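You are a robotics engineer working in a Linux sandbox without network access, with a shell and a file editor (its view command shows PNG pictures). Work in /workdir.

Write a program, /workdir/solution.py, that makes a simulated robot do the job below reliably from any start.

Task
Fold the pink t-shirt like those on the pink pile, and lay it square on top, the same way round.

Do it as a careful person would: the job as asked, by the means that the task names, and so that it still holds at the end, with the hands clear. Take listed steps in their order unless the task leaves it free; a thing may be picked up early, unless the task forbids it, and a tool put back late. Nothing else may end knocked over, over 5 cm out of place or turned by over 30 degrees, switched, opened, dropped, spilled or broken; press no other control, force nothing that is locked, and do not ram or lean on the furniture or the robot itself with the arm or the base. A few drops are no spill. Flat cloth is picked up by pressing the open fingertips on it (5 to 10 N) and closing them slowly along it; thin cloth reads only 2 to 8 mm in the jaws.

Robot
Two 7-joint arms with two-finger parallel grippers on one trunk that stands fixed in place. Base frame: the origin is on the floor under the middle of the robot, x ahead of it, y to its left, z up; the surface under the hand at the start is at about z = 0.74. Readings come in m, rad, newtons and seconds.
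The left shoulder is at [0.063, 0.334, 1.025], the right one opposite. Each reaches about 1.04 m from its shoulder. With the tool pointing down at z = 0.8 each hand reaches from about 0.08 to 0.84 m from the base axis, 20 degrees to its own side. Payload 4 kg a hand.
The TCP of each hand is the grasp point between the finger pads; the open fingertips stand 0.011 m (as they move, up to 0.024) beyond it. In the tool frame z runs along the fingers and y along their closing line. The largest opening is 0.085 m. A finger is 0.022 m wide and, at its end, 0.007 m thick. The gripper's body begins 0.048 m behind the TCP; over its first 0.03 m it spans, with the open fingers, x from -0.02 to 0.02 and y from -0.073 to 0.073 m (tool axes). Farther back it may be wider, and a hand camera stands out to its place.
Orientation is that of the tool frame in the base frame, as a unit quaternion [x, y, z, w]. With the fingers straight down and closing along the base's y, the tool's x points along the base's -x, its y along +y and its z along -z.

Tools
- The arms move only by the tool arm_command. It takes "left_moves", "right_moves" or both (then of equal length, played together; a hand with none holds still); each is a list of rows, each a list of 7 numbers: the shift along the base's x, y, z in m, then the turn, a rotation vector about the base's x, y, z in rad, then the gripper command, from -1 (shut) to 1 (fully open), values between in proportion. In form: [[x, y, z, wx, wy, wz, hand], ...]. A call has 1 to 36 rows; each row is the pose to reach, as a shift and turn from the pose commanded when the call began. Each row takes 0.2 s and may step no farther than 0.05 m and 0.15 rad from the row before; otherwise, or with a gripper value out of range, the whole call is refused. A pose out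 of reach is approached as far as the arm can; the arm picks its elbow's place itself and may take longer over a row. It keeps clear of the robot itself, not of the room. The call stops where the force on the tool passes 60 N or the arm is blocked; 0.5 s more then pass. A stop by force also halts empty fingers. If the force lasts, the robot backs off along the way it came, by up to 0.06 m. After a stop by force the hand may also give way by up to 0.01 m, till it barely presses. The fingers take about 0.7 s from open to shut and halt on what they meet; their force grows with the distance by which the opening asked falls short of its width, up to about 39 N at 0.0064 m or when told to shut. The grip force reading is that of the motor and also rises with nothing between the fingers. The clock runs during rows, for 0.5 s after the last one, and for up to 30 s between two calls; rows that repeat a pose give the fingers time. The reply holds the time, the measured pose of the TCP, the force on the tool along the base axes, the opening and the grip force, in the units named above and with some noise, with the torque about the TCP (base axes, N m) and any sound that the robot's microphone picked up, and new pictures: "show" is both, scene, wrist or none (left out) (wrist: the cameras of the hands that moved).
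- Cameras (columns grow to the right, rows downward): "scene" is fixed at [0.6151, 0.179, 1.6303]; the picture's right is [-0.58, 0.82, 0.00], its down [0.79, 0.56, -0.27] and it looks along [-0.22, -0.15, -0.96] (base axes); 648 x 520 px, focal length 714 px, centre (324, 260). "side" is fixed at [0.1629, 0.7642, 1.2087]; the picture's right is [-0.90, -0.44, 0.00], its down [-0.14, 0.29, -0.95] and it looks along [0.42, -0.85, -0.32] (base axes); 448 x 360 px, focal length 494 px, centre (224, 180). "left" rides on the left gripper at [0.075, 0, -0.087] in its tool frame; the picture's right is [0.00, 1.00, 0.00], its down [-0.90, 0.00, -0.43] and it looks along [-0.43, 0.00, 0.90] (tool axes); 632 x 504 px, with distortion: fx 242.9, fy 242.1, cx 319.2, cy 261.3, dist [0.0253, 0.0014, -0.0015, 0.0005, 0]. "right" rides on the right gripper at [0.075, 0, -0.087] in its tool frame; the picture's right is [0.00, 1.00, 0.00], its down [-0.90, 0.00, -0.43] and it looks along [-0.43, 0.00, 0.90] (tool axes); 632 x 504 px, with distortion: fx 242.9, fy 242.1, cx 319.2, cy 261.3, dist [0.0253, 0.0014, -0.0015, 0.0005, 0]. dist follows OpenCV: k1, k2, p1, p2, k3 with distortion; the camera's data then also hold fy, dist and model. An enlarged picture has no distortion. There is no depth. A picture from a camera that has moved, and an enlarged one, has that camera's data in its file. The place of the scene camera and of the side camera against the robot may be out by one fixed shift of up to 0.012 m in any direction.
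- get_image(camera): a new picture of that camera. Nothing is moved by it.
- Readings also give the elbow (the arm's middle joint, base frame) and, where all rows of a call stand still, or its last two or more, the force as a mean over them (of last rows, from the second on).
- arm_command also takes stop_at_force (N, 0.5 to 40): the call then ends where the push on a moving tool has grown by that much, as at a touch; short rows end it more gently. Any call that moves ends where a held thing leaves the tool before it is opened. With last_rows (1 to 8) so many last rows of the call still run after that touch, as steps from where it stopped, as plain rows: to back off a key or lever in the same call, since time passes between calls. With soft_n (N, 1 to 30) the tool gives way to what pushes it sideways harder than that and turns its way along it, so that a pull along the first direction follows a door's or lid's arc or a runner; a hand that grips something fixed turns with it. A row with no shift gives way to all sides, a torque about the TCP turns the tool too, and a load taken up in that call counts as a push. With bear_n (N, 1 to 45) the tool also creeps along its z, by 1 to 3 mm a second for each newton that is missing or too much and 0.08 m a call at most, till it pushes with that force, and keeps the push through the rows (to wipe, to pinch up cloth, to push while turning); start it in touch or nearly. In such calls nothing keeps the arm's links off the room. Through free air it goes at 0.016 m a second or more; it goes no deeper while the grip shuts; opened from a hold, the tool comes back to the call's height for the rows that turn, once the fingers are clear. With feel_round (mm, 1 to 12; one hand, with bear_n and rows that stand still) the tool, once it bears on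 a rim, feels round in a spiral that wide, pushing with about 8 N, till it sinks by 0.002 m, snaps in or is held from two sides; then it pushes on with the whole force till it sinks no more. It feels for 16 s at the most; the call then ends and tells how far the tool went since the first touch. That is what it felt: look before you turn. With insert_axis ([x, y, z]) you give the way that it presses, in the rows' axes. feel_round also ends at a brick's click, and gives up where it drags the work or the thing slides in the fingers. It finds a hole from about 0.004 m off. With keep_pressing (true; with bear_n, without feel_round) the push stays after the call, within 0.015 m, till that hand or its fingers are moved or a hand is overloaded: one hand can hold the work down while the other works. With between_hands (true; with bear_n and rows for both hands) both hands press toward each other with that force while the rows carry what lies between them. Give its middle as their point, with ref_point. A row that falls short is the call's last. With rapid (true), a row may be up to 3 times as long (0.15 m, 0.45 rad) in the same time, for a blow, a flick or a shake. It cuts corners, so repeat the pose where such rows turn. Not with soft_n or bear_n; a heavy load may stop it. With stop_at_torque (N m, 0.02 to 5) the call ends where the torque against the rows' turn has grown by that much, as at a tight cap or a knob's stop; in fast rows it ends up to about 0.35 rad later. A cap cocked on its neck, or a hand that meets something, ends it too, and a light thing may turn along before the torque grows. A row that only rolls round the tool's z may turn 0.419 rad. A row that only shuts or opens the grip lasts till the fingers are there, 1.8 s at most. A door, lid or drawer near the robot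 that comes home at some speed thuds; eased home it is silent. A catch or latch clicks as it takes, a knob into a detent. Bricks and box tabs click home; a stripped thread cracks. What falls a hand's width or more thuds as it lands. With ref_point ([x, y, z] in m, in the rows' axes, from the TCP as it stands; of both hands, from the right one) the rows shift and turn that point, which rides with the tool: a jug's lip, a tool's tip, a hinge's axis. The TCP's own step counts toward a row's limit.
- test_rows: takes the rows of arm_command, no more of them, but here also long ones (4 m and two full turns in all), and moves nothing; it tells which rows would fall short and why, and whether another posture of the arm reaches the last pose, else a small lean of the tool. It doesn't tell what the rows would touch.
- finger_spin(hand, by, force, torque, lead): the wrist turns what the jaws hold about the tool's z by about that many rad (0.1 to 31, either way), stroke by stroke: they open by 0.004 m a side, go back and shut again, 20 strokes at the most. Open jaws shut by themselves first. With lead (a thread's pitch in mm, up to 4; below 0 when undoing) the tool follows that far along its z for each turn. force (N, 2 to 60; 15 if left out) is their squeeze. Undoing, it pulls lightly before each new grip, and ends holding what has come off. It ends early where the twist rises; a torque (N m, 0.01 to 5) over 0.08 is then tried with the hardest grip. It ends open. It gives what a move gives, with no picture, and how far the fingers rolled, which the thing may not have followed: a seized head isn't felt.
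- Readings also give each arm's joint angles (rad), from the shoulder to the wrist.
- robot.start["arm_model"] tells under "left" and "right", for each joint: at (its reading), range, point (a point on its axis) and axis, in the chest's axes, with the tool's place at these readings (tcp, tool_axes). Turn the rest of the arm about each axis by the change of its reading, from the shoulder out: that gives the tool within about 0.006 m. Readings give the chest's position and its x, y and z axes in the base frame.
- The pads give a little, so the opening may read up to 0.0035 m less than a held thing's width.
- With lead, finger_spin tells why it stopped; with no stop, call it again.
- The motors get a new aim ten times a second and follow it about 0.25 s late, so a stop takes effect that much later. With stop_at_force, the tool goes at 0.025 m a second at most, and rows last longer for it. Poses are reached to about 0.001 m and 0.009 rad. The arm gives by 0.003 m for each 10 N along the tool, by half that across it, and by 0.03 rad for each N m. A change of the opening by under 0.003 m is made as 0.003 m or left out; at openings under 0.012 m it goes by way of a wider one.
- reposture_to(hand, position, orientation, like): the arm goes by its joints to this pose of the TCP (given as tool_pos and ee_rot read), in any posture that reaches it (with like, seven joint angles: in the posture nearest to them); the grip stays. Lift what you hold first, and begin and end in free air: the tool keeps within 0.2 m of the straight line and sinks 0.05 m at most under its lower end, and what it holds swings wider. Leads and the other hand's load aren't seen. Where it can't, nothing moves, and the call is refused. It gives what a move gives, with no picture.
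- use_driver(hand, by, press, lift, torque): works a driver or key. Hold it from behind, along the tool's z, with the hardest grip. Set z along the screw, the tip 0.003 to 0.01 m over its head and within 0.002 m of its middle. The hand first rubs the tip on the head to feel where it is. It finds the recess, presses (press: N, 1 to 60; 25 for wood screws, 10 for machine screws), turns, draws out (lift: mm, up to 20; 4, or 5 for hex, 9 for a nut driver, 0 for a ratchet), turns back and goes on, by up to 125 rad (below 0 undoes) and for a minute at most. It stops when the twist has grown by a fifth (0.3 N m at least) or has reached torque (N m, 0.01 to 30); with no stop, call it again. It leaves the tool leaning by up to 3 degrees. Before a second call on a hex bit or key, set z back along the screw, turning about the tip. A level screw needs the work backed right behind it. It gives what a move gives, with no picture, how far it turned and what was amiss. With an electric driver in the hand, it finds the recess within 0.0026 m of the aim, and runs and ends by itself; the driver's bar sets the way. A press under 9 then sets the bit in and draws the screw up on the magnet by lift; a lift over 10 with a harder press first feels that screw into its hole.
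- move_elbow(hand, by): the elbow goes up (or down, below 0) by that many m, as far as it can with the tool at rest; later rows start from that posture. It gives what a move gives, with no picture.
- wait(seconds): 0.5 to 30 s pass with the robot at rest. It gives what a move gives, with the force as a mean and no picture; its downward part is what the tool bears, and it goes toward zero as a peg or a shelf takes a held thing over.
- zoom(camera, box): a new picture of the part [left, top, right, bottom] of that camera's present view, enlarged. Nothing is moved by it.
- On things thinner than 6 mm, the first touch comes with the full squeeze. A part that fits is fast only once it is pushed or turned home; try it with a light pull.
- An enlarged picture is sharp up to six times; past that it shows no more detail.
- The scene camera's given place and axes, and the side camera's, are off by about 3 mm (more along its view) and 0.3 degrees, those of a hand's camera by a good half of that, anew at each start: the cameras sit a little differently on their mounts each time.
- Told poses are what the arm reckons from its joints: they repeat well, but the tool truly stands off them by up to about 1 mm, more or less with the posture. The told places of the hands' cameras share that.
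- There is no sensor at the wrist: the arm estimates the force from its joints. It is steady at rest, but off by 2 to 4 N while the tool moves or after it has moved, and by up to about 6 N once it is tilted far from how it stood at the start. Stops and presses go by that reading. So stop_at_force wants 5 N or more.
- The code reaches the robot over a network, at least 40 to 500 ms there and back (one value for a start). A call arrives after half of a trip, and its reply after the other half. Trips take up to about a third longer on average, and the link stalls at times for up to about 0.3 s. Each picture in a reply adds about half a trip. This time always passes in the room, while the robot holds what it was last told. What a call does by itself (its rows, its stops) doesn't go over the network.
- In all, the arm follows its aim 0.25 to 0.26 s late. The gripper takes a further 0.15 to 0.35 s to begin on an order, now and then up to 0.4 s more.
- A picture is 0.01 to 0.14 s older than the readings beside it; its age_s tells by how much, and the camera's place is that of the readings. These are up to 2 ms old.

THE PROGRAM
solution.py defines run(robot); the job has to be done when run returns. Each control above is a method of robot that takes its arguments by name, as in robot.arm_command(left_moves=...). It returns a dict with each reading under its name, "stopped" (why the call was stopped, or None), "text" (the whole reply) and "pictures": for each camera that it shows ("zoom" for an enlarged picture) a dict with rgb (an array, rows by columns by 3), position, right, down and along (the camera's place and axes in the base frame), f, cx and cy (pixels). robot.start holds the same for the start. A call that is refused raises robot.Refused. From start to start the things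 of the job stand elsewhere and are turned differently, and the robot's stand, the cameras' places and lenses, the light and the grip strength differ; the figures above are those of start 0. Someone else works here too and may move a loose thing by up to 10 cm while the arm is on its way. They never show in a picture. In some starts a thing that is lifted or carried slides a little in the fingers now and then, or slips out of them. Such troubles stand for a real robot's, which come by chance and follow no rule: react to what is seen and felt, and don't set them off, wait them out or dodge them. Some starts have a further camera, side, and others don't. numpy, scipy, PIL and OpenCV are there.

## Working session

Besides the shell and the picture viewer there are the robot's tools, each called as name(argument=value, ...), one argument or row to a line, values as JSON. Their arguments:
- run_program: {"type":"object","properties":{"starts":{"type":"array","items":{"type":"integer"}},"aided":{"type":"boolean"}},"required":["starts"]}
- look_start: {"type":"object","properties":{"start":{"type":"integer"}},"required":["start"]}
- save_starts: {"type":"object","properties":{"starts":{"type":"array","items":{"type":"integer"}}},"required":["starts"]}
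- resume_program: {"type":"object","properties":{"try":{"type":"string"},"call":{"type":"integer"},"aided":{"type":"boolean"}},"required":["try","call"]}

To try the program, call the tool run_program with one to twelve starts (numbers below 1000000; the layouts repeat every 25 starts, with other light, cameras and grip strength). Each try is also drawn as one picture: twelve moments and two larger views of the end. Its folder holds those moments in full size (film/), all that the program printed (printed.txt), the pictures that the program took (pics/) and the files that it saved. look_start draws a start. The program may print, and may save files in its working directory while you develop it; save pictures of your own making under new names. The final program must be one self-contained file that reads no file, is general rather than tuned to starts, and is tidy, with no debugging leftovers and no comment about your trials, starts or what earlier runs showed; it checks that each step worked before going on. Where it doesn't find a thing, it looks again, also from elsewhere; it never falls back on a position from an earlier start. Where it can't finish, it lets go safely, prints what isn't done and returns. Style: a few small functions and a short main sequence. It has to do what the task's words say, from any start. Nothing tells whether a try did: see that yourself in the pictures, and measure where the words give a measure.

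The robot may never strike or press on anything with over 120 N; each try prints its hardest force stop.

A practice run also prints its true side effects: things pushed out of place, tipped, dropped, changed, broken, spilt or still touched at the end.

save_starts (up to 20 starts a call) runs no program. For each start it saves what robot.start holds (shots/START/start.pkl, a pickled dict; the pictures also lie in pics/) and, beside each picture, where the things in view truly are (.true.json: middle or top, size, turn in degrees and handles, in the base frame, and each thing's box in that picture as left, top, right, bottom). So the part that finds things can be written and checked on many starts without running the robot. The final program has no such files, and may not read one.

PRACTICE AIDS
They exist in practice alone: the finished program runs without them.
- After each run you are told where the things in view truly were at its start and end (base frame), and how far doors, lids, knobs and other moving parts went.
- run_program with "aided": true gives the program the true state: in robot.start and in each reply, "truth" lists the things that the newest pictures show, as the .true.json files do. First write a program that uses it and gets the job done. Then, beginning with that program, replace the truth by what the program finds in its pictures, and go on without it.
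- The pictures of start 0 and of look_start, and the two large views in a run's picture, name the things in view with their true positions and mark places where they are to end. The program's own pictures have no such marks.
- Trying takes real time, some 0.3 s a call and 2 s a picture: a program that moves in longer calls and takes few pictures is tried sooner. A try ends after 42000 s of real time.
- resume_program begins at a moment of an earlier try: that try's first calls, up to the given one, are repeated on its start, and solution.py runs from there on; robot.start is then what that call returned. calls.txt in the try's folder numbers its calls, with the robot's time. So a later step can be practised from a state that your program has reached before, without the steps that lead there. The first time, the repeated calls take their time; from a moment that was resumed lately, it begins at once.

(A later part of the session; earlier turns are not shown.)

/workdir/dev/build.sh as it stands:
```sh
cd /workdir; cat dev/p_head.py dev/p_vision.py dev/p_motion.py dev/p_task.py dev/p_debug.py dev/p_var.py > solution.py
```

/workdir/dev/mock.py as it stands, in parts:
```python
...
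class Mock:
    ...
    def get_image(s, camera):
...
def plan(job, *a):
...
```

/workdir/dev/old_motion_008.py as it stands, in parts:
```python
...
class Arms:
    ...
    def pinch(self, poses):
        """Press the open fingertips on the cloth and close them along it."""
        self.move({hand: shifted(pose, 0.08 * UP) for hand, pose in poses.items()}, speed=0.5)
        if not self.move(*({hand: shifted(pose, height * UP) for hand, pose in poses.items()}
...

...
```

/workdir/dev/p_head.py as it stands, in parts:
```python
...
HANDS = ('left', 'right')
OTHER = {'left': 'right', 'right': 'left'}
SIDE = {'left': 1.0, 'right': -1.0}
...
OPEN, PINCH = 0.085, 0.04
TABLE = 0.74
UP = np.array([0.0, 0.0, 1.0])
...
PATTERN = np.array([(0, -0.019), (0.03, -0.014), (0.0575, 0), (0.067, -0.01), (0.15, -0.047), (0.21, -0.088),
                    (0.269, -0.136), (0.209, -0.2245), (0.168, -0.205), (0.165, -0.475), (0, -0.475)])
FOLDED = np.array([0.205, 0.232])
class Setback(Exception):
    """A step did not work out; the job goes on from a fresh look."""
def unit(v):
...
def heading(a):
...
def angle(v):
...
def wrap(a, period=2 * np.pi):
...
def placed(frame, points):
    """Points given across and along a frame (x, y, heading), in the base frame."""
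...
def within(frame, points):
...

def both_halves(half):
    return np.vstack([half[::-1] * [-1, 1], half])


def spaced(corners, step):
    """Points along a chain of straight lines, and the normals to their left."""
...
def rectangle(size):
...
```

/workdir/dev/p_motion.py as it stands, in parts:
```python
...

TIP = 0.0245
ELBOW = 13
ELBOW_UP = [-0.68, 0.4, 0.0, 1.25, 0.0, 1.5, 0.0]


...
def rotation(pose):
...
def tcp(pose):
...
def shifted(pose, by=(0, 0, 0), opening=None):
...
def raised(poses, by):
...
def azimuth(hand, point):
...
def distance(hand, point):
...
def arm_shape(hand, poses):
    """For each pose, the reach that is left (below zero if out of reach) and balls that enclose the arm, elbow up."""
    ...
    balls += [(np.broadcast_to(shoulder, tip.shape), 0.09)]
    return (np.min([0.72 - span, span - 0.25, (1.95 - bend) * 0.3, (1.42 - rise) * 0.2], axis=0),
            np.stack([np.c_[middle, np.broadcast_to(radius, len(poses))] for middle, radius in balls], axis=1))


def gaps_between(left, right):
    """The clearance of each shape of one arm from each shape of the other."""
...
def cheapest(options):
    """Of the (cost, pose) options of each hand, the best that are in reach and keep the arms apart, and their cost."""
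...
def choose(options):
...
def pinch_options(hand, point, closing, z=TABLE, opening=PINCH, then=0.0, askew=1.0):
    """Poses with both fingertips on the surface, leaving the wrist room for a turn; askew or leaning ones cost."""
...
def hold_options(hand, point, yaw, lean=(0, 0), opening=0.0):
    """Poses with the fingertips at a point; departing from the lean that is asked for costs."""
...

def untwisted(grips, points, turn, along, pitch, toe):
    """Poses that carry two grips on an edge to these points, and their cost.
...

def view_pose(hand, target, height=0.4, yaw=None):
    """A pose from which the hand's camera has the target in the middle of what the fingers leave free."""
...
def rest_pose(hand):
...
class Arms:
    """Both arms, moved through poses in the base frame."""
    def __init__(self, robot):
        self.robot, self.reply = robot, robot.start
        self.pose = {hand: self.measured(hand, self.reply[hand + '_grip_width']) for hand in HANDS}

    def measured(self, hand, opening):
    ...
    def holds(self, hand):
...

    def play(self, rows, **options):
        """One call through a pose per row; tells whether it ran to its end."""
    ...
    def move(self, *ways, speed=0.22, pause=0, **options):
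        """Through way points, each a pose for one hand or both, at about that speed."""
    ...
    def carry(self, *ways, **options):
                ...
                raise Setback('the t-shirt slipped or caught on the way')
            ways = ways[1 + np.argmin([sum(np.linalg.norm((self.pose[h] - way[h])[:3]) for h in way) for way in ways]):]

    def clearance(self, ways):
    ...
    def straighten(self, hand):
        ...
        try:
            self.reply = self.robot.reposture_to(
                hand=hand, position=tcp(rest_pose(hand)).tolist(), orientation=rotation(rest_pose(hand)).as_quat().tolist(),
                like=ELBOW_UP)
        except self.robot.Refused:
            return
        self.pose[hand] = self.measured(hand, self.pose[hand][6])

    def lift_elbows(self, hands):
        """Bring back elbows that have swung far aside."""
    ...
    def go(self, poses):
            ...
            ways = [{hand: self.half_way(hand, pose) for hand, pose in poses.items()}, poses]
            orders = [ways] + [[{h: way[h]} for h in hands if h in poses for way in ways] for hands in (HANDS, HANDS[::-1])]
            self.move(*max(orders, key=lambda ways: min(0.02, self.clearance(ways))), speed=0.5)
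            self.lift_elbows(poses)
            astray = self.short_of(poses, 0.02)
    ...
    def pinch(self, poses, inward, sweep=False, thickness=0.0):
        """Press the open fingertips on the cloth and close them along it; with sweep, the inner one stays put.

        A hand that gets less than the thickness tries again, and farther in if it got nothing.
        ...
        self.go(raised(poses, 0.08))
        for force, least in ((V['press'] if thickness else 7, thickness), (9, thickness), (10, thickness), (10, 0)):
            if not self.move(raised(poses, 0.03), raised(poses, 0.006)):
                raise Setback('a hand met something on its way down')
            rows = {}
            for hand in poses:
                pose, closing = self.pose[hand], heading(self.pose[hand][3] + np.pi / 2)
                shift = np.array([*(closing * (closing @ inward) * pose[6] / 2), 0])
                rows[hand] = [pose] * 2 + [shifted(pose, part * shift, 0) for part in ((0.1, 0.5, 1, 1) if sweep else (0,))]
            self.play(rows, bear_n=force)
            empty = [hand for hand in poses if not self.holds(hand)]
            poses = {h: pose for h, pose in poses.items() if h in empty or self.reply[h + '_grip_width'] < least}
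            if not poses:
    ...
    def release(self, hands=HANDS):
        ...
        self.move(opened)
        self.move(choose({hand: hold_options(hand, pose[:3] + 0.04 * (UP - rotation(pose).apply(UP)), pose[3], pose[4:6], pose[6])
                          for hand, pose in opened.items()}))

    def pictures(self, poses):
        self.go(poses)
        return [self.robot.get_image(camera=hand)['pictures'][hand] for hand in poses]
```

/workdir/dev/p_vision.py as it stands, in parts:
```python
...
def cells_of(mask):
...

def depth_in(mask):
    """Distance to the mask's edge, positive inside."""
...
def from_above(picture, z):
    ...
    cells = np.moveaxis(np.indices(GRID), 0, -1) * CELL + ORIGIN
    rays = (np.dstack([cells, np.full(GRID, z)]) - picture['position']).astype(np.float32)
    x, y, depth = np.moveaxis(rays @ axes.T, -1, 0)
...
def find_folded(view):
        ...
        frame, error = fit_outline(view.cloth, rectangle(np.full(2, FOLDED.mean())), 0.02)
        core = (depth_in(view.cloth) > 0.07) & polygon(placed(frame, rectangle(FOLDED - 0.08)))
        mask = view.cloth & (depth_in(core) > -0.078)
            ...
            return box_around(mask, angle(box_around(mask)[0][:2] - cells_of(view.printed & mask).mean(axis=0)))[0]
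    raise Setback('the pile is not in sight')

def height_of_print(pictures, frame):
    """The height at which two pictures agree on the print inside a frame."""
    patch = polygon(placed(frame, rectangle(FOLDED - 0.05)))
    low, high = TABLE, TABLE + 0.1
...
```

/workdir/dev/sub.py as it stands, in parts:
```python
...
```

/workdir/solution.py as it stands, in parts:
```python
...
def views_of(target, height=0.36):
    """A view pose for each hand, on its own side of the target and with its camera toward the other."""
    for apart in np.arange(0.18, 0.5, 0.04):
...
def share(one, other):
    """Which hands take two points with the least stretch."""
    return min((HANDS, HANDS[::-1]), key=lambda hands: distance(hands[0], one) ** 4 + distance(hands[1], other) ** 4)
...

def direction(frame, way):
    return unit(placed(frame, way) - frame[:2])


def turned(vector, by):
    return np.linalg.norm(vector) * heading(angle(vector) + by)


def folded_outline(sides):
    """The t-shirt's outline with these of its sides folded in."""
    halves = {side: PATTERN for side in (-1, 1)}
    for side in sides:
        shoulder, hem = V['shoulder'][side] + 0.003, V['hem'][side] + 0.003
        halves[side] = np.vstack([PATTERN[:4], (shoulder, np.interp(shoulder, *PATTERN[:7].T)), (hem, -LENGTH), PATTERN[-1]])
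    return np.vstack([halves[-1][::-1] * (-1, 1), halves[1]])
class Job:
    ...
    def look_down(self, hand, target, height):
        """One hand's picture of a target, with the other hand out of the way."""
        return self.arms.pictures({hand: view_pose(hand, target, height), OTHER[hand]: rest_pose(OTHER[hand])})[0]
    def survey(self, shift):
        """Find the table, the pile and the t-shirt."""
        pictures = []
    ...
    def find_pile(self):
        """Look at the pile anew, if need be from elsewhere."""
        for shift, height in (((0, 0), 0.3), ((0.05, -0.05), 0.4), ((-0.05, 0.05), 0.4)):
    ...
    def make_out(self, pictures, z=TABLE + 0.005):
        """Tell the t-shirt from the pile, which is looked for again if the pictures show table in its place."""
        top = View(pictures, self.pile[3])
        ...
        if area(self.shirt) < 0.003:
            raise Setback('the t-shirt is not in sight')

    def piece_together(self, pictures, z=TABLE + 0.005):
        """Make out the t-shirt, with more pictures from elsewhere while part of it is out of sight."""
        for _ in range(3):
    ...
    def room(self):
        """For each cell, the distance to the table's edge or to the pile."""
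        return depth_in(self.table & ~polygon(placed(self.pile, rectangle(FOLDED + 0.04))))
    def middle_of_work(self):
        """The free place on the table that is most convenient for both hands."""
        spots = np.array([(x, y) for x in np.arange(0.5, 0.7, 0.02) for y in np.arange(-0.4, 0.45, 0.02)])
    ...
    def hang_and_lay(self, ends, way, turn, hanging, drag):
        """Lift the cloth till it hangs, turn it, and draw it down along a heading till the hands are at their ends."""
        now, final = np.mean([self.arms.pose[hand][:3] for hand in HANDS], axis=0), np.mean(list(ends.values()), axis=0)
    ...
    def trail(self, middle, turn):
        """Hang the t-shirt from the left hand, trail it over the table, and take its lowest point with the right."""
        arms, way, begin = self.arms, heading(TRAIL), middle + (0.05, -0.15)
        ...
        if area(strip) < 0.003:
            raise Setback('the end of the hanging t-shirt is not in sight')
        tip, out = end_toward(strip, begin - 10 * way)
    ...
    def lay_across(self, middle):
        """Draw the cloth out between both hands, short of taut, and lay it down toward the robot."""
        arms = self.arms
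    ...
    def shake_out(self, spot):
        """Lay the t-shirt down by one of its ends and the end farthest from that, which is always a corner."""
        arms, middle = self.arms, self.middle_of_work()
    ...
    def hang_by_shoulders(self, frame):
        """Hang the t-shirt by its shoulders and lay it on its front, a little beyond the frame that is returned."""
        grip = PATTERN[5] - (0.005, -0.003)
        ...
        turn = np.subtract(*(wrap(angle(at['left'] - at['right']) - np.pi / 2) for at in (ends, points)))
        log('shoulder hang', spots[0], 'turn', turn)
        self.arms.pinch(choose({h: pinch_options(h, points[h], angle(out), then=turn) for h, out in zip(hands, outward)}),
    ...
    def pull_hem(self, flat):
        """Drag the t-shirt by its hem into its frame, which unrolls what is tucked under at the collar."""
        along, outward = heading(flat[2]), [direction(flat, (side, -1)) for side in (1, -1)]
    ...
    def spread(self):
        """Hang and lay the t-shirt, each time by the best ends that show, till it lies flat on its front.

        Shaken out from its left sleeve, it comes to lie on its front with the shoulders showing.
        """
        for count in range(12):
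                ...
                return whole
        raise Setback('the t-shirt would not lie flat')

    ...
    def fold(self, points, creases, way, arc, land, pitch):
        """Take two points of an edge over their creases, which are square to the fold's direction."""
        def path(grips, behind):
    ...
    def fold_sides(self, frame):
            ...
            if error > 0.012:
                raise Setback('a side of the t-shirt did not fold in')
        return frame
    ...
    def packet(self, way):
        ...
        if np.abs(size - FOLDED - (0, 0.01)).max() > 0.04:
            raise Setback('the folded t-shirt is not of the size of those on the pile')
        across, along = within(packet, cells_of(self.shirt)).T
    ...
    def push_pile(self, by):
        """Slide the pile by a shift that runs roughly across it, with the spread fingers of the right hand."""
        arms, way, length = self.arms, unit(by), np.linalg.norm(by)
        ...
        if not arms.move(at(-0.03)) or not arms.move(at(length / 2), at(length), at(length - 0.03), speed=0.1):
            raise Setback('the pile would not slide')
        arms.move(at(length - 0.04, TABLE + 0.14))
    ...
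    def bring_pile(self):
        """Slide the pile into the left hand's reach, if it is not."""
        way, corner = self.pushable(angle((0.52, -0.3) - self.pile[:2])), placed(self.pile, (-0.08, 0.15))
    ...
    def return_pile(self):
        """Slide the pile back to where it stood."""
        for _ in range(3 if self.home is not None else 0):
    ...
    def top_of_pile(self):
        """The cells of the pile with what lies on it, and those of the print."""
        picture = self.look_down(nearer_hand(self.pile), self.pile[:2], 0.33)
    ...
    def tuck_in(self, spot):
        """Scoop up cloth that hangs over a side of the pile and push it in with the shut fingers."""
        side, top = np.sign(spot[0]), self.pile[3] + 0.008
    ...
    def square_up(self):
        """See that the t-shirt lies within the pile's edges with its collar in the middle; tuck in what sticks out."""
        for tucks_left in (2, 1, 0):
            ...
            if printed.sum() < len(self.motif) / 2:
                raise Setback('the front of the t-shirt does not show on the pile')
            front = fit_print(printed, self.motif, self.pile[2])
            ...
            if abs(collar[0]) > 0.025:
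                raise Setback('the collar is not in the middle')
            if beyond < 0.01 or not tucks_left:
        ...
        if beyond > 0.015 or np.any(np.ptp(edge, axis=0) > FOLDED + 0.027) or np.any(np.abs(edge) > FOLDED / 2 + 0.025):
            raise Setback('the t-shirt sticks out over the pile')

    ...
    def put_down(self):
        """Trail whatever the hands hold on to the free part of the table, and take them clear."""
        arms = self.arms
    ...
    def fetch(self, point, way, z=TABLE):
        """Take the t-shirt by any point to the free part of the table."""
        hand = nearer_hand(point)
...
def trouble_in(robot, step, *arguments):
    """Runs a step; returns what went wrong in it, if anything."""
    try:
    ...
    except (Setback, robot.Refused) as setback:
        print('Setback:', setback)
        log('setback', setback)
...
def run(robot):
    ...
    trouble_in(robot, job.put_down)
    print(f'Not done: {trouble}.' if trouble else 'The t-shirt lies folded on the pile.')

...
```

```bash
cd /workdir && cp dev/p_task.py dev/old_task_019.py && cp dev/p_motion.py dev/old_motion_019.py && cd dev && python3 - <<'EOF'
from sub import *
sub('p_motion.py',[
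("""    return (np.min([0.72 - span, span - 0.25, (1.95 - bend) * 0.3, (1.42 - rise) * 0.2], axis=0),
            np.stack([np.c_[middle, np.broadcast_to(radius, len(poses))] for middle, radius in balls], axis=1))
""","""    slack = np.min([0.72 - span, span - 0.25, (1.95 - bend) * 0.3, (1.42 - rise) * 0.2, wrist[:, 0] - CHEST], axis=0)
    return slack, np.stack([np.c_[middle, np.broadcast_to(radius, len(poses))] for middle, radius in balls], axis=1)
"""),
("""TIP = 0.0245
ELBOW = 13
ELBOW_UP = [-0.68, 0.4, 0.0, 1.25, 0.0, 1.5, 0.0]
""","""TIP = 0.0245    # from the TCP to the shut fingertips
CHEST = 0.132   # the least x at which a wrist clears the trunk
ELBOW = 13      # the elbow's place among the balls of an arm's shape
ELBOW_UP = [-0.68, 0.4, 0.0, 1.25, 0.0, 1.5, 0.0]
"""),
("""        try:
            self.reply = self.robot.reposture_to(
                hand=hand, position=tcp(rest_pose(hand)).tolist(), orientation=rotation(rest_pose(hand)).as_quat().tolist(),
                like=ELBOW_UP)
        except self.robot.Refused:
            return
        self.pose[hand] = self.measured(hand, self.pose[hand][6])
""","""        rest = rest_pose(hand)
        with contextlib.suppress(self.robot.Refused):
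            self.reply = self.robot.reposture_to(hand=hand, position=tcp(rest).tolist(),
                                                 orientation=rotation(rest).as_quat().tolist(), like=ELBOW_UP)
            self.pose[hand] = self.measured(hand, self.pose[hand][6])
"""),
("""            ways = ways[1 + np.argmin([sum(np.linalg.norm((self.pose[h] - way[h])[:3]) for h in way) for way in ways]):]
""","""            away = [sum(np.linalg.norm((self.pose[hand] - way[hand])[:3]) for hand in way) for way in ways]
            ways = ways[1 + np.argmin(away):]
"""),
("""            orders = [ways] + [[{h: way[h]} for h in hands if h in poses for way in ways] for hands in (HANDS, HANDS[::-1])]
            self.move(*max(orders, key=lambda ways: min(0.02, self.clearance(ways))), speed=0.5)
""","""            in_turn = [[{h: way[h]} for h in hands if h in poses for way in ways] for hands in EITHER_WAY]
            self.move(*max([ways] + in_turn, key=lambda order: min(0.02, self.clearance(order))), speed=0.5)
"""),
("((V['press'] if thickness else 7, thickness), (9, thickness), (10, thickness), (10, 0))","((7, thickness), (9, thickness), (10, thickness), (10, 0))"),
("""            rows = {}
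            for hand in poses:
                pose, closing = self.pose[hand], heading(self.pose[hand][3] + np.pi / 2)
                shift = np.array([*(closing * (closing @ inward) * pose[6] / 2), 0])
                rows[hand] = [pose] * 2 + [shifted(pose, part * shift, 0) for part in ((0.1, 0.5, 1, 1) if sweep else (0,))]
            self.play(rows, bear_n=force)
""","""            self.play({hand: shutting(self.pose[hand], inward, sweep) for hand in poses}, bear_n=force)
"""),
("""        \"\"\"Press the open fingertips on the cloth and close them along it; with sweep, the inner one stays put.
""","""        \"\"\"Press the open fingertips on the cloth and close them along it.
"""),
("def view_pose(","""def shutting(pose, inward, sweep):
    \"\"\"Rows that wait for the press and shut; in a sweep the hand moves in, so that the inner finger stays put.\"\"\"
    closing = heading(pose[3] + np.pi / 2)
    shift = np.array([*(closing * (closing @ inward) * pose[6] / 2), 0])
    return [pose] * 2 + [shifted(pose, part * shift, 0) for part in ((0.1, 0.5, 1, 1) if sweep else (0,))]


def view_pose("""),
("""        self.move(choose({hand: hold_options(hand, pose[:3] + 0.04 * (UP - rotation(pose).apply(UP)), pose[3], pose[4:6], pose[6])
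                          for hand, pose in opened.items()}))
""","""        clear = {hand: shifted(pose, 0.04 * (UP - rotation(pose).apply(UP))) for hand, pose in opened.items()}
        self.move(choose({h: hold_options(h, pose[:3], pose[3], pose[4:6], pose[6]) for h, pose in clear.items()}))
"""),
])
sub('p_head.py',[("OTHER = {","EITHER_WAY = (HANDS, HANDS[::-1])\nOTHER = {")])
EOF
cat > p_task.py <<'EOF'

# ---------------------------------------------------------------- the job

OUTLINE, SHOULDERS, HEM = both_halves(PATTERN), both_halves(PATTERN[:8]), PATTERN[9] * [(1, 1), (-1, 1)]
LENGTH = -PATTERN[-1, 1]
CREASE = {1: (0.09, 0.083), -1: (0.086, 0.077)}  # of each side, from the middle: at the shoulder and at the hem
TRAIL = 1.7     # the heading along which the hanging t-shirt is trailed
PULL = 0.12     # how far it is drawn back by its hem


def views_of(target, height=0.36):
    """A view pose for each hand, on its own side of the target and with its camera toward the other."""
    for apart in np.arange(0.18, 0.5, 0.04):
        poses = {hand: view_pose(hand, target + (0, SIDE[hand] * apart), height, -SIDE[hand] * np.pi / 2)
                 for hand in HANDS}
        if gaps_between(*(arm_shape(hand, pose)[1] for hand, pose in poses.items()))[0, 0] > 0.06:
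            break
    return poses


def nearer_hand(point):
    return min(HANDS, key=lambda hand: distance(hand, point))


def share(one, other):
    """Which hands take two points with the least stretch."""
    return min(EITHER_WAY, key=lambda hands: distance(hands[0], one) ** 4 + distance(hands[1], other) ** 4)


def strain(hand, point, easy=0.68):
    far = distance(hand, point)
    return 10 * (np.maximum(0, far - easy) ** 2 + np.maximum(0, 0.36 - far) ** 2)


def folding_cost(room, middles, frame):
    """For the flat t-shirt at each of these places: want of room, and strain at the points that it is folded by."""
    edge, cost = np.vstack([spaced(OUTLINE, 0.04)[0], (0, -LENGTH / 2)]), 0
    for weight, margin, laid in ((30, 0.035, edge), (10, 0.005, edge + (0, PULL))):
        cost += weight * np.maximum(0, margin - lookup(room, middles[:, None] + placed(frame, laid)).min(axis=1))
    pairs = [[(0.25 * side, -0.16), (0.16 * side, -0.455)] for side in (-1, 1)]
    pairs += [[(-0.085, -0.03), (0.085, -0.03)], [(-0.15, -0.46), (0.15, -0.46)]]
    for one, other in placed(frame, pairs):
        cost += np.min([strain(a, middles + one) + strain(b, middles + other) for a, b in EITHER_WAY], axis=0)
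    return cost


def folded_outline(sides):
    """The t-shirt's outline with these of its sides folded in."""
    halves = {side: PATTERN for side in (-1, 1)}
    for side in sides:
        shoulder, hem = np.add(CREASE[side], 0.003)
        crease = [(shoulder, np.interp(shoulder, *PATTERN[:7].T)), (hem, -LENGTH)]
        halves[side] = np.vstack([PATTERN[:4], crease, PATTERN[-1]])
    return np.vstack([halves[-1][::-1] * (-1, 1), halves[1]])


def folding_arc(grips, creases, way, arc, land, pitch, sweep=0.0):
    """Way points that take two grips over their creases, and their cost; sweep is how far they have yet to move in."""
    ways, cost = [], 0
    for part, height in ((0.15, 0.6), (0.5, 1), (0.8, 0.7), (1, 0)):
        options = {}
        for hand, crease in creases.items():
            grip = grips[hand]
            free = (crease - grip[:2]) @ way - sweep
            z = TABLE + land + height * max(0, min(arc, 0.8 * free) - land)
            lean = grip[4:6] - way * (pitch + grip[4:6] @ way) * part
            options[hand] = hold_options(hand, [*(grip[:2] + (sweep + 2 * free) * part * way), z], grip[3], lean)
        poses, more = cheapest(options)
        ways, cost = ways + [poses], cost + more / 4
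    return ways, cost


def swung(packet, turn, nearer, part=1.0):
    """The frame of the folded t-shirt after a part of a swing about its side, in which it is also drawn nearer."""
    pivot = placed(packet, (-0.1 * np.sign(turn), 0))
    middle = pivot + turned(packet[:2] - pivot, turn * part) + nearer * min(1, 2 * part) * heading(packet[2])
    return np.array([*middle, packet[2] + turn * part])


class Job:
    """The arms, and what was last seen of the table, the pile (x, y, heading, top) and the t-shirt."""

    def __init__(self, robot):
        self.arms = Arms(robot)
        self.pile = self.home = self.motif = self.table = self.view = self.shirt = self.next_end = None
        self.on_pile = False

    # Looking

    def look_down(self, hand, target, height):
        """One hand's picture of a target, with the other hand out of the way."""
        self.arms.go({hand: view_pose(hand, target, height), OTHER[hand]: rest_pose(OTHER[hand])})
        return self.arms.picture(hand)

    def survey(self, shift):
        """Find the table, the pile and the t-shirt."""
        pictures = []
        for x, y, height in ((0.5, 0.3, 0.48), (0.78, 0.35, 0.45)):
            pictures += self.arms.pictures({h: view_pose(h, np.array([x, y * SIDE[h] + shift]), height) for h in HANDS})
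        if self.pile is None:
            self.table = find_table(pictures)
            self.measure_pile(pictures)
        self.make_out(pictures)
        self.piece_together([self.look_down('left', cells_of(self.shirt).mean(axis=0), 0.4)])

    def measure_pile(self, pictures):
        """Take the pile's height, frame and print from a close look and a picture from aside."""
        rough = find_folded(View(pictures, TABLE + 0.03))
        close, patch = self.look_down(nearer_hand(rough), rough[:2], 0.3), footprint(rough)
        aside = max(pictures, key=lambda p: from_above(p, TABLE)[1][patch].min()
                    * min(0.25, np.linalg.norm((p['position'] - close['position'])[:2])))
        top = height_of_print([close, aside], rough)
        view = View([close], top)
        self.pile = np.array([*find_folded(view), top])
        self.motif = within(self.pile, cells_of(view.printed & footprint(self.pile)))
        self.motif[:, 0] -= self.motif[:, 0].mean()
        keep('pile', close, top, self.pile)
        log('pile', self.pile, 'table', cells_of(self.table).min(axis=0), cells_of(self.table).max(axis=0))

    def find_pile(self):
        """Look at the pile anew, if need be from elsewhere."""
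        for shift, height in (((0, 0), 0.3), ((0.05, -0.05), 0.4), ((-0.05, 0.05), 0.4)):
            view = View([self.look_down(nearer_hand(self.pile), self.pile[:2] + shift, height)], self.pile[3])
            view.cloth &= footprint(self.pile, 0.12)
            with contextlib.suppress(Setback):
                self.pile[:3] = find_folded(view)
                log('pile', self.pile)
                return
        raise Setback('the pile is not in sight')

    def make_out(self, pictures, z=TABLE + 0.005):
        """Tell the t-shirt from the pile, which is looked for again if the pictures show table in its place."""
        top = View(pictures, self.pile[3])
        if area(footprint(self.pile, -0.015) & top.seen & ~top.cloth) > 0.002:
            with contextlib.suppress(Setback):
                self.find_pile()
        self.view = View(pictures, z, self.pile)
        self.shirt = largest(self.view.cloth & (depth_in(self.table) > -0.08))
        if area(self.shirt) < 0.003:
            raise Setback('the t-shirt is not in sight')

    def piece_together(self, pictures, z=TABLE + 0.005):
        """Make out the t-shirt, with more pictures from elsewhere while part of it is out of sight."""
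        for _ in range(3):
            self.make_out(pictures, z)
            cut = self.shirt & ndimage.binary_dilation(~self.view.seen, iterations=2) & ~footprint(self.pile, 0.08)
            if not cut.any():
                return
            pictures = pictures + self.arms.pictures(views_of(cells_of(largest(cut)).mean(axis=0)))

    def look(self, target, height=0.36, z=TABLE + 0.005):
        self.piece_together(self.arms.pictures(views_of(target, height)), z)

    def room(self):
        """For each cell, the distance to the table's edge or to the pile."""
        return depth_in(self.table & ~footprint(self.pile, 0.02))

    def middle_of_work(self):
        """The free place on the table that is most convenient for both hands."""
        spots = np.array([(x, y) for x in np.arange(0.5, 0.7, 0.02) for y in np.arange(-0.4, 0.45, 0.02)])
        cramped = np.maximum(0, 0.25 - lookup(self.room(), spots))
        cramped += np.maximum(0, -lookup(depth_in(self.table), spots + (0, 0.4)))
        return spots[np.argmin(10 * cramped + np.linalg.norm(spots - (0.55, 0.05), axis=1))]

    # Spreading

    def hang_and_lay(self, ends, way, turn, hanging, drag):
        """Lift the cloth till it hangs, turn it, and draw it down along a heading till the hands are at their ends."""
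        now = np.mean([self.arms.pose[hand][:3] for hand in HANDS], axis=0)
        final = np.mean(list(ends.values()), axis=0)
        begin, top = final - heading(way) * (hanging + drag), TABLE + hanging + 0.03

        def at(middle, z, part=1.0):
            return self.arms.holding({hand: [*(middle + turned(end - final, turn * (part - 1))), z]
                                      for hand, end in ends.items()}, turn * part)

        rising = [at(now[:2] + (begin - now[:2]) * part ** 2, now[2] + (top + 0.03 - now[2]) * min(1, 1.4 * part), part)
                  for part in (0.3, 0.65, 1)]
        laying = [at(begin + (final - begin) * part, TABLE + (top - TABLE) * height + 0.012)
                  for part, height in ((0.25, 0.76), (0.6, 0.36), (0.9, 0.04), (1, 0))]
        self.arms.carry(*rising, speed=0.35, pause=1)
        self.arms.carry(*laying)
        self.arms.release()

    def trail(self, middle, turn):
        """Hang the t-shirt from the left hand, trail it over the table, and take its lowest point with the right."""
        arms, way, begin = self.arms, heading(TRAIL), middle + (0.05, -0.15)
        arms.carry({'left': shifted(arms.pose['left'], 0.1 * UP)},
                   arms.holding({'left': [*begin, TABLE + 0.55]}, turn), speed=0.4)
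        arms.carry({**arms.holding({'left': [*(begin + 0.58 * way), TABLE + 0.13]}),
                    'right': view_pose('right', begin + 0.15 * way, 0.4)})
        strip = largest(View([arms.picture('right')], pile=self.pile).cloth)
        if area(strip) < 0.003:
            raise Setback('the end of the hanging t-shirt is not in sight')
        tip, out = end_toward(strip, begin - 10 * way)
        log('far end', tip, out)
        options = pinch_options('right', tip - 0.02 * heading(out), out)
        arms.pinch({'right': choose({'left': [(0, arms.pose['left'])], 'right': options})['right']}, -heading(out))

    def lay_across(self, middle):
        """Draw the cloth out between both hands, short of taut, and lay it down toward the robot."""
        arms = self.arms
        line = (arms.pose['left'] - arms.pose['right'])[:3]
        gap = min(np.linalg.norm(line), 0.47)
        points = {h: [middle[0] + 0.1, middle[1] + SIDE[h] * gap / 2, TABLE + 0.3] for h in HANDS}
        arms.carry(raised(arms.pose, 0.06), arms.holding(points, wrap(np.pi / 2 - angle(line))), speed=0.35)
        if gap < 0.46:
            taut = not arms.move({h: shifted(arms.pose[h], (0, SIDE[h] * (0.47 - gap) / 2, 0)) for h in HANDS},
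                                 speed=0.05, stop_at_force=6)
            gap = np.linalg.norm((arms.pose['left'] - arms.pose['right'])[:3]) - 0.03 * taut
        log('gap', gap)
        near, room = max(0.38, cells_of(self.table)[:, 0].min() + 0.06), self.room()
        track = np.array([(near + x, side * gap / 2) for x in (0, 0.1, 0.2, 0.3) for side in (-1, 1)])
        y = min(middle[1] + np.arange(-0.2, 0.3, 0.01),
                key=lambda y: 10 * max(0, 0.04 - lookup(room, track + (0, y)).min()) + abs(y - middle[1]))
        self.hang_and_lay({h: np.array([near, y + SIDE[h] * gap / 2]) for h in HANDS}, np.pi, 0, 0.3, 0.08)
        self.next_end = np.array([near - 0.06, y - gap / 2 - 0.06])

    def end_of_shirt(self, spot):
        """Where to take the end that points to a spot, or else the likeliest sleeve, and that end's heading."""
        free = self.shirt & (self.room() > 0.02)
        free = free if area(free) > 0.002 else self.shirt
        tip, way = sleeve_like(free) if spot is None else end_toward(free, spot)
        return tip - 0.016 * heading(way), way

    def shake_out(self, spot):
        """Lay the t-shirt down by one of its ends and the end farthest from that, which is always a corner."""
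        arms, middle = self.arms, self.middle_of_work()
        tip, way = self.end_of_shirt(spot)
        if distance('left', tip) > 0.88:
            log('fetch', tip, way)
            self.fetch(tip, way)
            self.look(middle)
            tip, way = self.end_of_shirt(self.next_end)
        turn = np.clip(wrap(TRAIL + 1.05 - way), -1, 1)
        log('middle', middle, 'tip', tip, way, turn)
        arms.go({'right': rest_pose('right')})
        arms.pinch(choose({'left': pinch_options('left', tip, way + np.pi / 2, then=turn)}), -heading(way))
        self.trail(middle, turn)
        self.lay_across(middle)
        self.look(middle)

    def plan_flat(self, points, spots, hanging):
        """The frame in which to lay the t-shirt, with room and all in reach, and the hands for its two points."""
        room, plans = self.room(), []
        middles = np.array([(x, y) for x in np.arange(0.42, 0.73, 0.01) for y in np.arange(-0.4, 0.45, 0.02)])
        for way in np.radians(np.arange(-30, 31, 10)):
            frame = np.array([*(heading(way) * LENGTH / 2), way])
            ends = placed(frame, spots + (0, PULL))
            for hands in EITHER_WAY:
                cost = folding_cost(room, middles, frame)
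                for one, other in (ends, points):
                    cost += 2 * max(0, abs(wrap(angle(one - other) - SIDE[hands[0]] * np.pi / 2)) - 1.2)
                for hand, point, end in zip(hands, points, ends):
                    begins = middles + end - heading(way) * (hanging + 0.05)
                    cost += strain(hand, point) + strain(hand, middles + end) + strain(hand, begins, 0.8)
                    cost += 5 * np.maximum(0, 0.36 - begins[:, 0]) + 20 * np.maximum(0, distance(hand, begins) - 0.97)
                plans.append((cost.min(), frame + (*middles[np.argmin(cost)], 0), hands))
        log('plan', *least(plans))
        return least(plans)[1:]

    def hang_by_shoulders(self, frame):
        """Hang the t-shirt by its shoulders and lay it on its front, a little beyond the frame that is returned."""
        grip = PATTERN[5] - (0.005, -0.003)
        outward = [direction(frame, (side * 0.5, 0.87)) for side in (-1, 1)]
        points = [edge_near(self.shirt, placed(frame, grip * (side, 1)), out) - 0.008 * out
                  for side, out in zip((-1, 1), outward)]
        spots = (grip - (0.016, 0.005)) * np.array([(-1, 1), (1, 1)])
        hanging = LENGTH + spots[0, 1] - 0.02
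        flat, hands = self.plan_flat(points, spots, hanging)
        ends, points = dict(zip(hands, placed(flat, spots + (0, PULL)))), dict(zip(hands, points))
        turn = np.subtract(*(wrap(angle(at['left'] - at['right']) - np.pi / 2) for at in (ends, points)))
        log('shoulder hang', spots[0], 'turn', turn)
        grips = choose({h: pinch_options(h, points[h], angle(out), then=turn) for h, out in zip(hands, outward)})
        self.arms.pinch(grips, -heading(frame[2]))
        self.hang_and_lay(ends, flat[2], turn, hanging, 0.05)
        self.look(placed(flat, (0, PULL - LENGTH / 2)))
        return flat

    def pull_hem(self, flat):
        """Drag the t-shirt by its hem into its frame, which unrolls what is tucked under at the collar."""
        arms, along, outward = self.arms, heading(flat[2]), [direction(flat, (side, -1)) for side in (1, -1)]
        points = np.array([farthest(self.shirt, corner, out, 0.14) - 0.024 * out
                           for corner, out in zip(placed(flat, HEM + (0, PULL)), outward)])
        log('hem', within(flat, points))
        if np.linalg.norm(points[0] - points[1]) < 0.24:
            return
        pull = max(0.04, (points.mean(axis=0) - placed(flat, (0, 0.025 - LENGTH))) @ along)
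        points = dict(zip(share(*points), points))
        arms.pinch(choose({h: pinch_options(h, point, flat[2]) for h, point in points.items()}), along)
        arms.carry(*(arms.holding({h: [*(point - by * along), TABLE + z] for h, point in points.items()})
                     for by, z in ((0.02, 0.02), (pull - 0.015, 0.02), (pull, 0.012))), speed=0.12)
        arms.release()
        self.look(placed(flat, (0, -LENGTH / 2)))

    def spread(self):
        """Hang and lay the t-shirt, each time by the best ends that show, till it lies flat on its front.

        Shaken out from its left sleeve, it comes to lie on its front with the shoulders showing.
        """
        for count in range(10):
            frame, error = fit_outline(self.shirt, SHOULDERS)
            whole, front = fit_outline(self.shirt, OUTLINE, 0.02, frame)[0], shows_front(self.view, frame)
            cover = area(self.shirt) / area(polygon(placed(whole, OUTLINE)))
            log('state', frame, error, area(self.shirt), matches(self.shirt, whole, HEM), front)
            if error > (0.009 if cover > 0.9 else 0.0075) or cover < 0.45:
                self.shake_out(self.next_end)
            elif front or count == 0:
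                self.shake_out(placed(frame, (0.4 if front else -0.4, -0.17)))
            elif error > 0.0075 or cover < 0.95 or matches(self.shirt, whole, HEM) < 0.6 or abs(whole[2]) > 0.8:
                self.next_end = None
                self.pull_hem(self.hang_by_shoulders(frame))
            else:
                return whole
        raise Setback('the t-shirt would not lie flat')

    # Folding

    def fold(self, points, creases, way, **shape):
        """Take two points of an edge over their creases, which are square to the fold's direction."""
        plans = []
        for hands in EITHER_WAY:
            grips, cost = cheapest({h: pinch_options(h, point, angle(way), askew=3) for h, point in zip(hands, points)})
            over = dict(zip(hands, creases))
            plans.append((cost + folding_arc(grips, over, way, sweep=PINCH / 2, **shape)[1], grips, over))
        _, grips, over = least(plans)
        self.arms.pinch(grips, way, sweep=True)
        self.arms.carry(*folding_arc(self.arms.pose, over, way, **shape)[0], speed=0.15)
        self.arms.release()

    def fold_side(self, frame, side):
        """Fold a side with its sleeve on to the back, by the cuff and the hem's corner."""
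        out, along = direction(frame, (side, 0)), heading(frame[2])
        cuff = farthest(self.shirt, placed(frame, (side * 0.25, -0.16)), out, 0.13)
        sleeve = edge_near(self.shirt, cuff - 0.025 * along, out)
        hem = edge_near(self.shirt, placed(frame, (side * 0.125, -LENGTH)), -along)
        corner, flank = (edge_near(self.shirt, hem + 0.04 * out + up * along, out) for up in (0.025, 0.07))
        log('side', side, within(frame, [cuff, sleeve, hem, corner, flank]))
        creases = placed(frame, (side * CREASE[side][0], 0)), flank - (HEM[0, 0] - CREASE[side][1]) * out
        self.fold([sleeve - 0.005 * out, corner - 0.003 * out], creases, -out, arc=0.11, land=0.018, pitch=0.9)

    def fold_sides(self, frame):
        """Fold both sides in; returns the frame in which the t-shirt then lies."""
        for folded in ((1,), (1, -1)):
            self.fold_side(frame, folded[-1])
            self.look(placed(frame, (0, -LENGTH / 2)))
            frame, error = fit_outline(self.shirt, folded_outline(folded), 0.02, frame)
            log('frame', frame, error, *box_around(self.shirt, frame[2]))
            if error > 0.012:
                raise Setback('a side of the t-shirt did not fold in')
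        return frame

    def fold_half(self, frame):
        """Fold the hem up to the collar; returns the packet that this makes."""
        along = heading(frame[2])
        flanks = [edge_near(self.shirt, placed(frame, (side * hem, 0.04 - LENGTH)), direction(frame, (side, 0)))
                  for side, (_, hem) in CREASE.items()]
        middle = np.mean(flanks, axis=0) - 0.04 * along
        points = [edge_near(self.shirt, middle + 0.062 * direction(frame, (side, 0)), -along) + 0.008 * along
                  for side in (-1, 1)]
        self.fold(points, placed(frame, [(0, 0.016 - LENGTH / 2)] * 2), along, arc=0.15, land=0.028, pitch=0.5)
        return self.find_packet(placed(frame, (0, -LENGTH / 4)), frame[2] + np.pi)

    def find_packet(self, near, way):
        """The frame of the folded t-shirt, headed for its fold, and the two spots in it to take it by there."""
        self.look(near, 0.33, TABLE + 0.015)
        packet, size = box_around(self.shirt, way)
        log('packet', packet, size, area(self.shirt) / size.prod())
        if np.abs(size - FOLDED - (0, 0.01)).max() > 0.04:
            raise Setback('the folded t-shirt is not of the size of those on the pile')
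        across, along = within(packet, cells_of(self.shirt)).T
        end = across[along > size[1] / 2 - 0.04]
        return packet, np.array([(at, along[np.abs(across - at) < 0.025].max() - 0.008)
                                 for at in (end.min() + 0.013, end.max() - 0.013)])

    # Stacking

    def plan_stack(self, packet, spots):
        """The grips on the fold by which to hang the packet, the turn that it then needs, and their cost."""
        turn = wrap(self.pile[2] - packet[2])
        grips, cost = cheapest({
            h: pinch_options(h, point, packet[2], then=turn + azimuth(h, point) - azimuth(h, self.pile), askew=3)
            for h, point in zip(HANDS, placed(packet, spots))})
        return grips, turn, cost

    def way_to_pile(self, grips, packet, turn, stages):
        """For each stage and pitch, poses and their cost.

        The packet is lifted at stage -1, hangs at 0, is behind the pile at 1 and lies on it at 2.
        """
        spots = {hand: within(packet, grip[:2]) * (1, 0) for hand, grip in grips.items()}
        level, hanging = self.pile[3] + 0.03, FOLDED[1] - 0.01
        fold = np.mean([grip[:2] for grip in grips.values()], axis=0)
        begin, end = (placed(self.pile, (0, 0.017 - FOLDED[1] / 2 + along)) for along in (hanging + 0.025, 0))
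        track = np.c_[fold, fold - 0.08 * heading(packet[2]), begin, end]
        heights = TABLE + 0.08, *(level + hanging * np.array([0.91, 1, 1, 0.74, 0.35, 0.06, 0]))
        for stage, pitch in stages:
            frame = np.array([*(np.interp(stage, (-1, 0, 1, 2), axis) for axis in track),
                              packet[2] + turn * np.clip(stage, 0, 1)])
            z = np.interp(stage, (-1, 0, 0.25, 1, 1.25, 1.6, 1.9, 2), heights)
            toe = np.interp(stage, (-1, 0, 1.25, 1.9), (0.125, 0.25, 0.25, 0))
            points = {hand: np.array([*placed(frame, spot), z]) for hand, spot in spots.items()}
            yield untwisted(grips, points, frame[2] - packet[2], heading(frame[2]), pitch, toe)

    def plan_swing(self, packet, spots):
        """The turn, the draw and the grips of the swing after which the packet is easiest to stack."""
        room, plans, hands = self.room(), [], HANDS[::-1]
        for turn in (-1.9, -1.6, -1.3, 1.3, 1.6, 1.9):
            grips, gripping = cheapest({h: pinch_options(h, point, packet[2], then=turn, askew=3)
                                        for h, point in zip(hands, placed(packet, spots))})
            for nearer in (0, 0.06, 0.12):
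                end = swung(packet, turn, nearer)
                cramped = 30 * max(0, 0.03 - lookup(room, placed(end, rectangle(FOLDED))).min())
                _, reaching = cheapest({h: hold_options(h, [*point, TABLE + 0.02], grips[h][3] + turn)
                                        for h, point in zip(hands, placed(end, spots))})
                later, rest, stacking = self.plan_stack(end, spots)
                stacking += sum(cost for _, cost in self.way_to_pile(later, end, rest, ((0, 0), (1, 0), (2, 0.3))))
                plans.append((gripping + nearer + cramped + reaching + stacking, turn, nearer, grips))
        log('swing', *least(plans)[1:3], np.round([plan[0] for plan in plans], 1))
        return least(plans)[1:]

    def swing_round(self, packet, spots):
        """Drag the packet by its fold through the first part of the turn that it needs; returns it as it then lies."""
        arms = self.arms
        turn, nearer, grips = self.plan_swing(packet, spots)
        arms.pinch(grips, -heading(packet[2]), sweep=True)
        held = {hand: within(packet, arms.pose[hand][:2]) for hand in HANDS}

        def at(part, z):
            frame = swung(packet, turn, nearer, part)
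            return arms.holding({h: [*placed(frame, held[h]), TABLE + z] for h in HANDS}, turn * part)

        arms.carry(*map(at, (0.08, 0.25, 0.5, 0.75, 0.92, 1), (0.025, 0.03, 0.03, 0.03, 0.025, 0.015)), speed=0.15)
        arms.release()
        return self.find_packet(swung(packet, turn, nearer)[:2], packet[2] + turn)

    def stack(self, packet, spots):
        """Hang the packet by its fold and lay it on the pile, hem down."""
        arms = self.arms
        self.find_pile()
        grips, turn, _ = self.plan_stack(packet, spots)
        arms.pinch(grips, -heading(packet[2]), sweep=True, thickness=0.0038)
        grips = dict(arms.pose)
        log('stack', turn)
        log('grip', *[arms.reply[h + '_grip_width'] for h in HANDS], *[arms.pose[h][3:6] for h in HANDS])

        def carry(*stages, **options):
            ways = [poses for poses, _ in self.way_to_pile(grips, packet, turn, stages)]
            arms.carry(*ways, **options)
            return not arms.short_of(ways[-1], 0.01)

        carry((-1, 0), *((stage, 0.5 * stage) for stage in (0, 0.25, 0.5, 0.75, 1)), speed=0.2, pause=2)
        arms.lift_elbows(HANDS)
        self.on_pile = True
        if not carry(*((stage, 0.4) for stage in (1.25, 1.6, 1.9, 2)), speed=0.15):
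            arms.lift_elbows(HANDS)
            carry((2, 0), speed=0.15)
        arms.release()

    def top_of_pile(self):
        """The cells of the pile with what lies on it, and those of the print."""
        picture = self.look_down(nearer_hand(self.pile), self.pile[:2], 0.33)
        view = View([picture], self.pile[3] + 0.02)
        keep('top', picture, self.pile[3] + 0.02, self.pile)
        cloth = largest(view.cloth & footprint(self.pile, 0.1))
        if area(cloth) < 0.03:
            raise Setback('the pile is not in sight')
        return cloth, view.printed & cloth

    def tuck_in(self, spot):
        """Scoop up cloth that hangs over a side of the pile and push it in with the shut fingers."""
        def at(across, z):
            point = placed(self.pile, (np.sign(spot[0]) * across, min(spot[1], 0.09)))
            return choose({'right': hold_options('right', [*point, self.pile[3] + z], self.pile[2])})

        log('tuck', spot)
        outside = abs(spot[0]) + 0.027
        self.arms.go({'left': rest_pose('left'), **at(outside, 0.09)})
        self.arms.move(at(outside, -0.004), at(0.12, -0.004), at(0.117, 0.012), at(0.093, 0.012), at(0.127, 0.014),
                       at(0.137, 0.09), speed=0.08)

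    def square_up(self):
        """See that the t-shirt lies within the pile's edges with its collar in the middle; tuck in what sticks out."""
        for tucks_left in (2, 1, 0):
            cloth, printed = self.top_of_pile()
            if printed.sum() < len(self.motif) / 2:
                raise Setback('the front of the t-shirt does not show on the pile')
            collar = within(self.pile, placed(fit_print(printed, self.motif, self.pile[2]), (0, FOLDED[1] / 2)))
            edge = within(self.pile, contour(cloth))
            spot, beyond = bulge(edge)
            log('check', edge.min(axis=0), edge.max(axis=0), collar, area(cloth), spot, beyond)
            if abs(collar[0]) > 0.022:
                raise Setback('the collar is not in the middle')
            if beyond < 0.01 or not tucks_left:
                break
            self.tuck_in(spot)
        if beyond > 0.015 or np.any(np.ptp(edge, axis=0) > FOLDED + 0.025) or np.any(np.abs(edge) > FOLDED / 2 + 0.025):
            raise Setback('the t-shirt sticks out over the pile')

    # Sliding a pile that only one hand reaches

    def push_pile(self, by):
        """Slide the pile by a shift that runs roughly across it, with the spread fingers of the right hand."""
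        arms, way, length = self.arms, unit(by), np.linalg.norm(by)
        side = np.sign(within(self.pile, self.pile[:2] - by)[0])
        inward = direction(self.pile, (-side, 0))

        def at(travel, z=TABLE + 0.004):
            point = self.pile[:2] + way * (travel - (FOLDED[0] / 2 + 0.005) / (way @ inward))
            return choose({'right': push_options('right', [*point, z], inward, 0.35 if side < 0 else 0.1)})

        log('push', by)
        arms.go({'left': rest_pose('left'), **at(-0.04, TABLE + 0.14)})
        if not arms.move(at(-0.04)) or not arms.move(at(length / 2), at(length), at(length - 0.035), speed=0.1):
            raise Setback('the pile would not slide')
        arms.move(at(length - 0.045, TABLE + 0.14))
        self.pile[:2] += by

    def pushable(self, goal, most):
        """The direction from the pile to a goal, kept within an angle of straight across it."""
        way = angle(goal - self.pile[:2])
        askew = wrap(way - self.pile[2] - np.pi / 2, np.pi)
        return heading(way - askew + np.clip(askew, -most, most))

    def bring_pile(self):
        """Slide the pile into the left hand's reach, if it is not."""
        way, corner = self.pushable((0.52, -0.3), 0.28), placed(self.pile, (-0.08, 0.15))
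        if distance('left', corner) > 1:
            by = next((by for by in np.arange(0, 0.4, 0.01) if distance('left', corner + by * way) < 0.96), 0.4)
            self.find_pile()
            self.home = self.pile[:2].copy() if self.home is None else self.home
            self.push_pile(by * way)
            self.find_pile()

    def return_pile(self):
        """Slide the pile back to where it stood."""
        for _ in range(0 if self.home is None else 3):
            way = self.pushable(self.home, 0.38)
            by = (self.home - self.pile[:2]) @ way
            if by < 0.015:
                break
            self.push_pile(by * way)
            frame = fit_outline(self.top_of_pile()[0], rectangle(FOLDED), 0.02)[0]
            self.pile[:3] = *frame[:2], self.pile[2] + wrap(frame[2] - self.pile[2], np.pi / 2)
            log('returned', self.pile[:2] - self.home)
        self.home = None

    # Recovering

    def put_down(self):
        """Trail whatever the hands hold on to the free part of the table, and take them clear."""
        arms = self.arms
        full = [hand for hand in HANDS if arms.holds(hand)]
        for hand in HANDS:
            if hand not in full:
                arms.release([hand])
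                with contextlib.suppress(Setback):
                    arms.go({hand: rest_pose(hand)})
        if full:
            now, middle = np.mean([arms.pose[hand][:2] for hand in full], axis=0), self.middle_of_work()
            arms.move(*(arms.holding({hand: [*(arms.pose[hand][:2] + spot - now), TABLE + z] for hand in full})
                        for spot, z in ((now, 0.4), (middle + (0.08, -0.1), 0.4), (middle + (-0.05, 0.15), 0.04))))
            self.on_pile, self.next_end = False, arms.pose[full[0]][:2] + (-0.04, 0.08)
            arms.release(full)

    def fetch(self, point, way, z=TABLE):
        """Take the t-shirt by any point to the free part of the table."""
        hand = nearer_hand(point)
        self.arms.go({OTHER[hand]: rest_pose(OTHER[hand])})
        self.arms.pinch(choose({hand: pinch_options(hand, point, way + np.pi / 2, z)}), -heading(way))
        self.put_down()

    def clear_pile(self):
        """Take a badly laid t-shirt off the pile."""
        if self.on_pile:
            self.on_pile = False
            with contextlib.suppress(Setback):
                self.fetch(placed(self.pile, (-0.07, 0.07)), self.pile[2] + 0.8, self.pile[3] + 0.015)


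def attempt(job, shift):
    job.clear_pile()
    job.return_pile()
    job.survey(shift)
    frame = job.spread()
    frame = job.fold_sides(frame)
    packet, spots = job.fold_half(frame)
    job.bring_pile()
    packet, spots = job.swing_round(packet, spots)
    job.stack(packet, spots)
    job.square_up()
    next_variant()


def trouble_in(robot, step, *arguments):
    """Runs a step; returns what went wrong in it, if anything."""
    try:
        return step(*arguments)
    except (Setback, robot.Refused) as setback:
        print('Setback:', setback)
        log('setback', setback)
        return setback


def run(robot):
    job = Job(robot)
    for shift in (0, 0.1, -0.1, 0, 0.05):
        trouble = trouble_in(robot, attempt, job, shift)
        trouble_in(robot, job.put_down)
        if not trouble or job.arms.reply['clock'] > 1300:
            break
    if job.home is not None:
        trouble = trouble_in(robot, job.return_pile) or trouble
        trouble_in(robot, job.put_down)
    print(f'Not done: {trouble}.' if trouble else 'The t-shirt lies folded on the pile.')
EOF
python3 - <<'EOF'
from sub import *
sub('p_head.py',[("def both_halves(",'''def direction(frame, way):
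    return unit(placed(frame, way) - frame[:2])


def turned(vector, by):
    return np.linalg.norm(vector) * heading(angle(vector) + by)


def least(plans):
    """Of plans that begin with their cost, the cheapest."""
    return min(plans, key=lambda plan: plan[0])


def both_halves(''')])
sub('p_vision.py',[("def depth_in(mask):",'''def footprint(frame, margin=0.0):
    """The cells that a folded t-shirt covers, with a margin around them."""
    return polygon(placed(frame, rectangle(FOLDED + 2 * margin)))


def depth_in(mask):'''),
("polygon(placed(frame, rectangle(FOLDED - 0.08)))","footprint(frame, -0.04)"),
("polygon(placed(frame, rectangle(FOLDED - 0.05)))","footprint(frame, -0.025)"),
])
sub('p_motion.py',[
("def untwisted(",'''def push_options(hand, point, way, easy):
    """Poses with the open fingertips side by side at a point, to push along a direction; other leans cost."""
    yaw = azimuth(hand, point) + wrap(angle(-way) - azimuth(hand, point))
    options = []
    for lean in np.arange(-0.6, 1, 0.05):
        shut = np.add(point, [*(0.013 * np.sin(lean) * way), 0.011 * abs(np.sin(lean)) - 0.013 * np.cos(lean)])
        options.append((abs(lean - easy), np.array([*shut, yaw, *(lean * way), OPEN])))
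    return options


def untwisted('''),
("""    def play(self""",'''    def holding(self, points, turn=0.0):
        """Poses that hold the cloth at these points, the hands turned by an angle from how they stand."""
        return choose({hand: hold_options(hand, point, self.pose[hand][3] + turn) for hand, point in points.items()})

    def play(self'''),
("""    def pictures(self, poses):
        self.go(poses)
        return [self.robot.get_image(camera=hand)['pictures'][hand] for hand in poses]
""","""    def picture(self, hand):
        return self.robot.get_image(camera=hand)['pictures'][hand]

    def pictures(self, poses):
        self.go(poses)
        return [self.picture(hand) for hand in poses]
"""),
("for force, least in (","for force, enough in ("),("['_grip_width'] < least","['_grip_width'] < enough") if 0 else ("_grip_width'] < least","_grip_width'] < enough"),
])
EOF
cd /workdir; sh dev/build.sh; awk 'length>120 {print FILENAME": "FNR": "length}' dev/p_head.py dev/p_vision.py dev/p_motion.py dev/p_task.py; python3 -m pyflakes solution.py 2>&1 | head
```

```text
python3.13: No module named pyflakes
```

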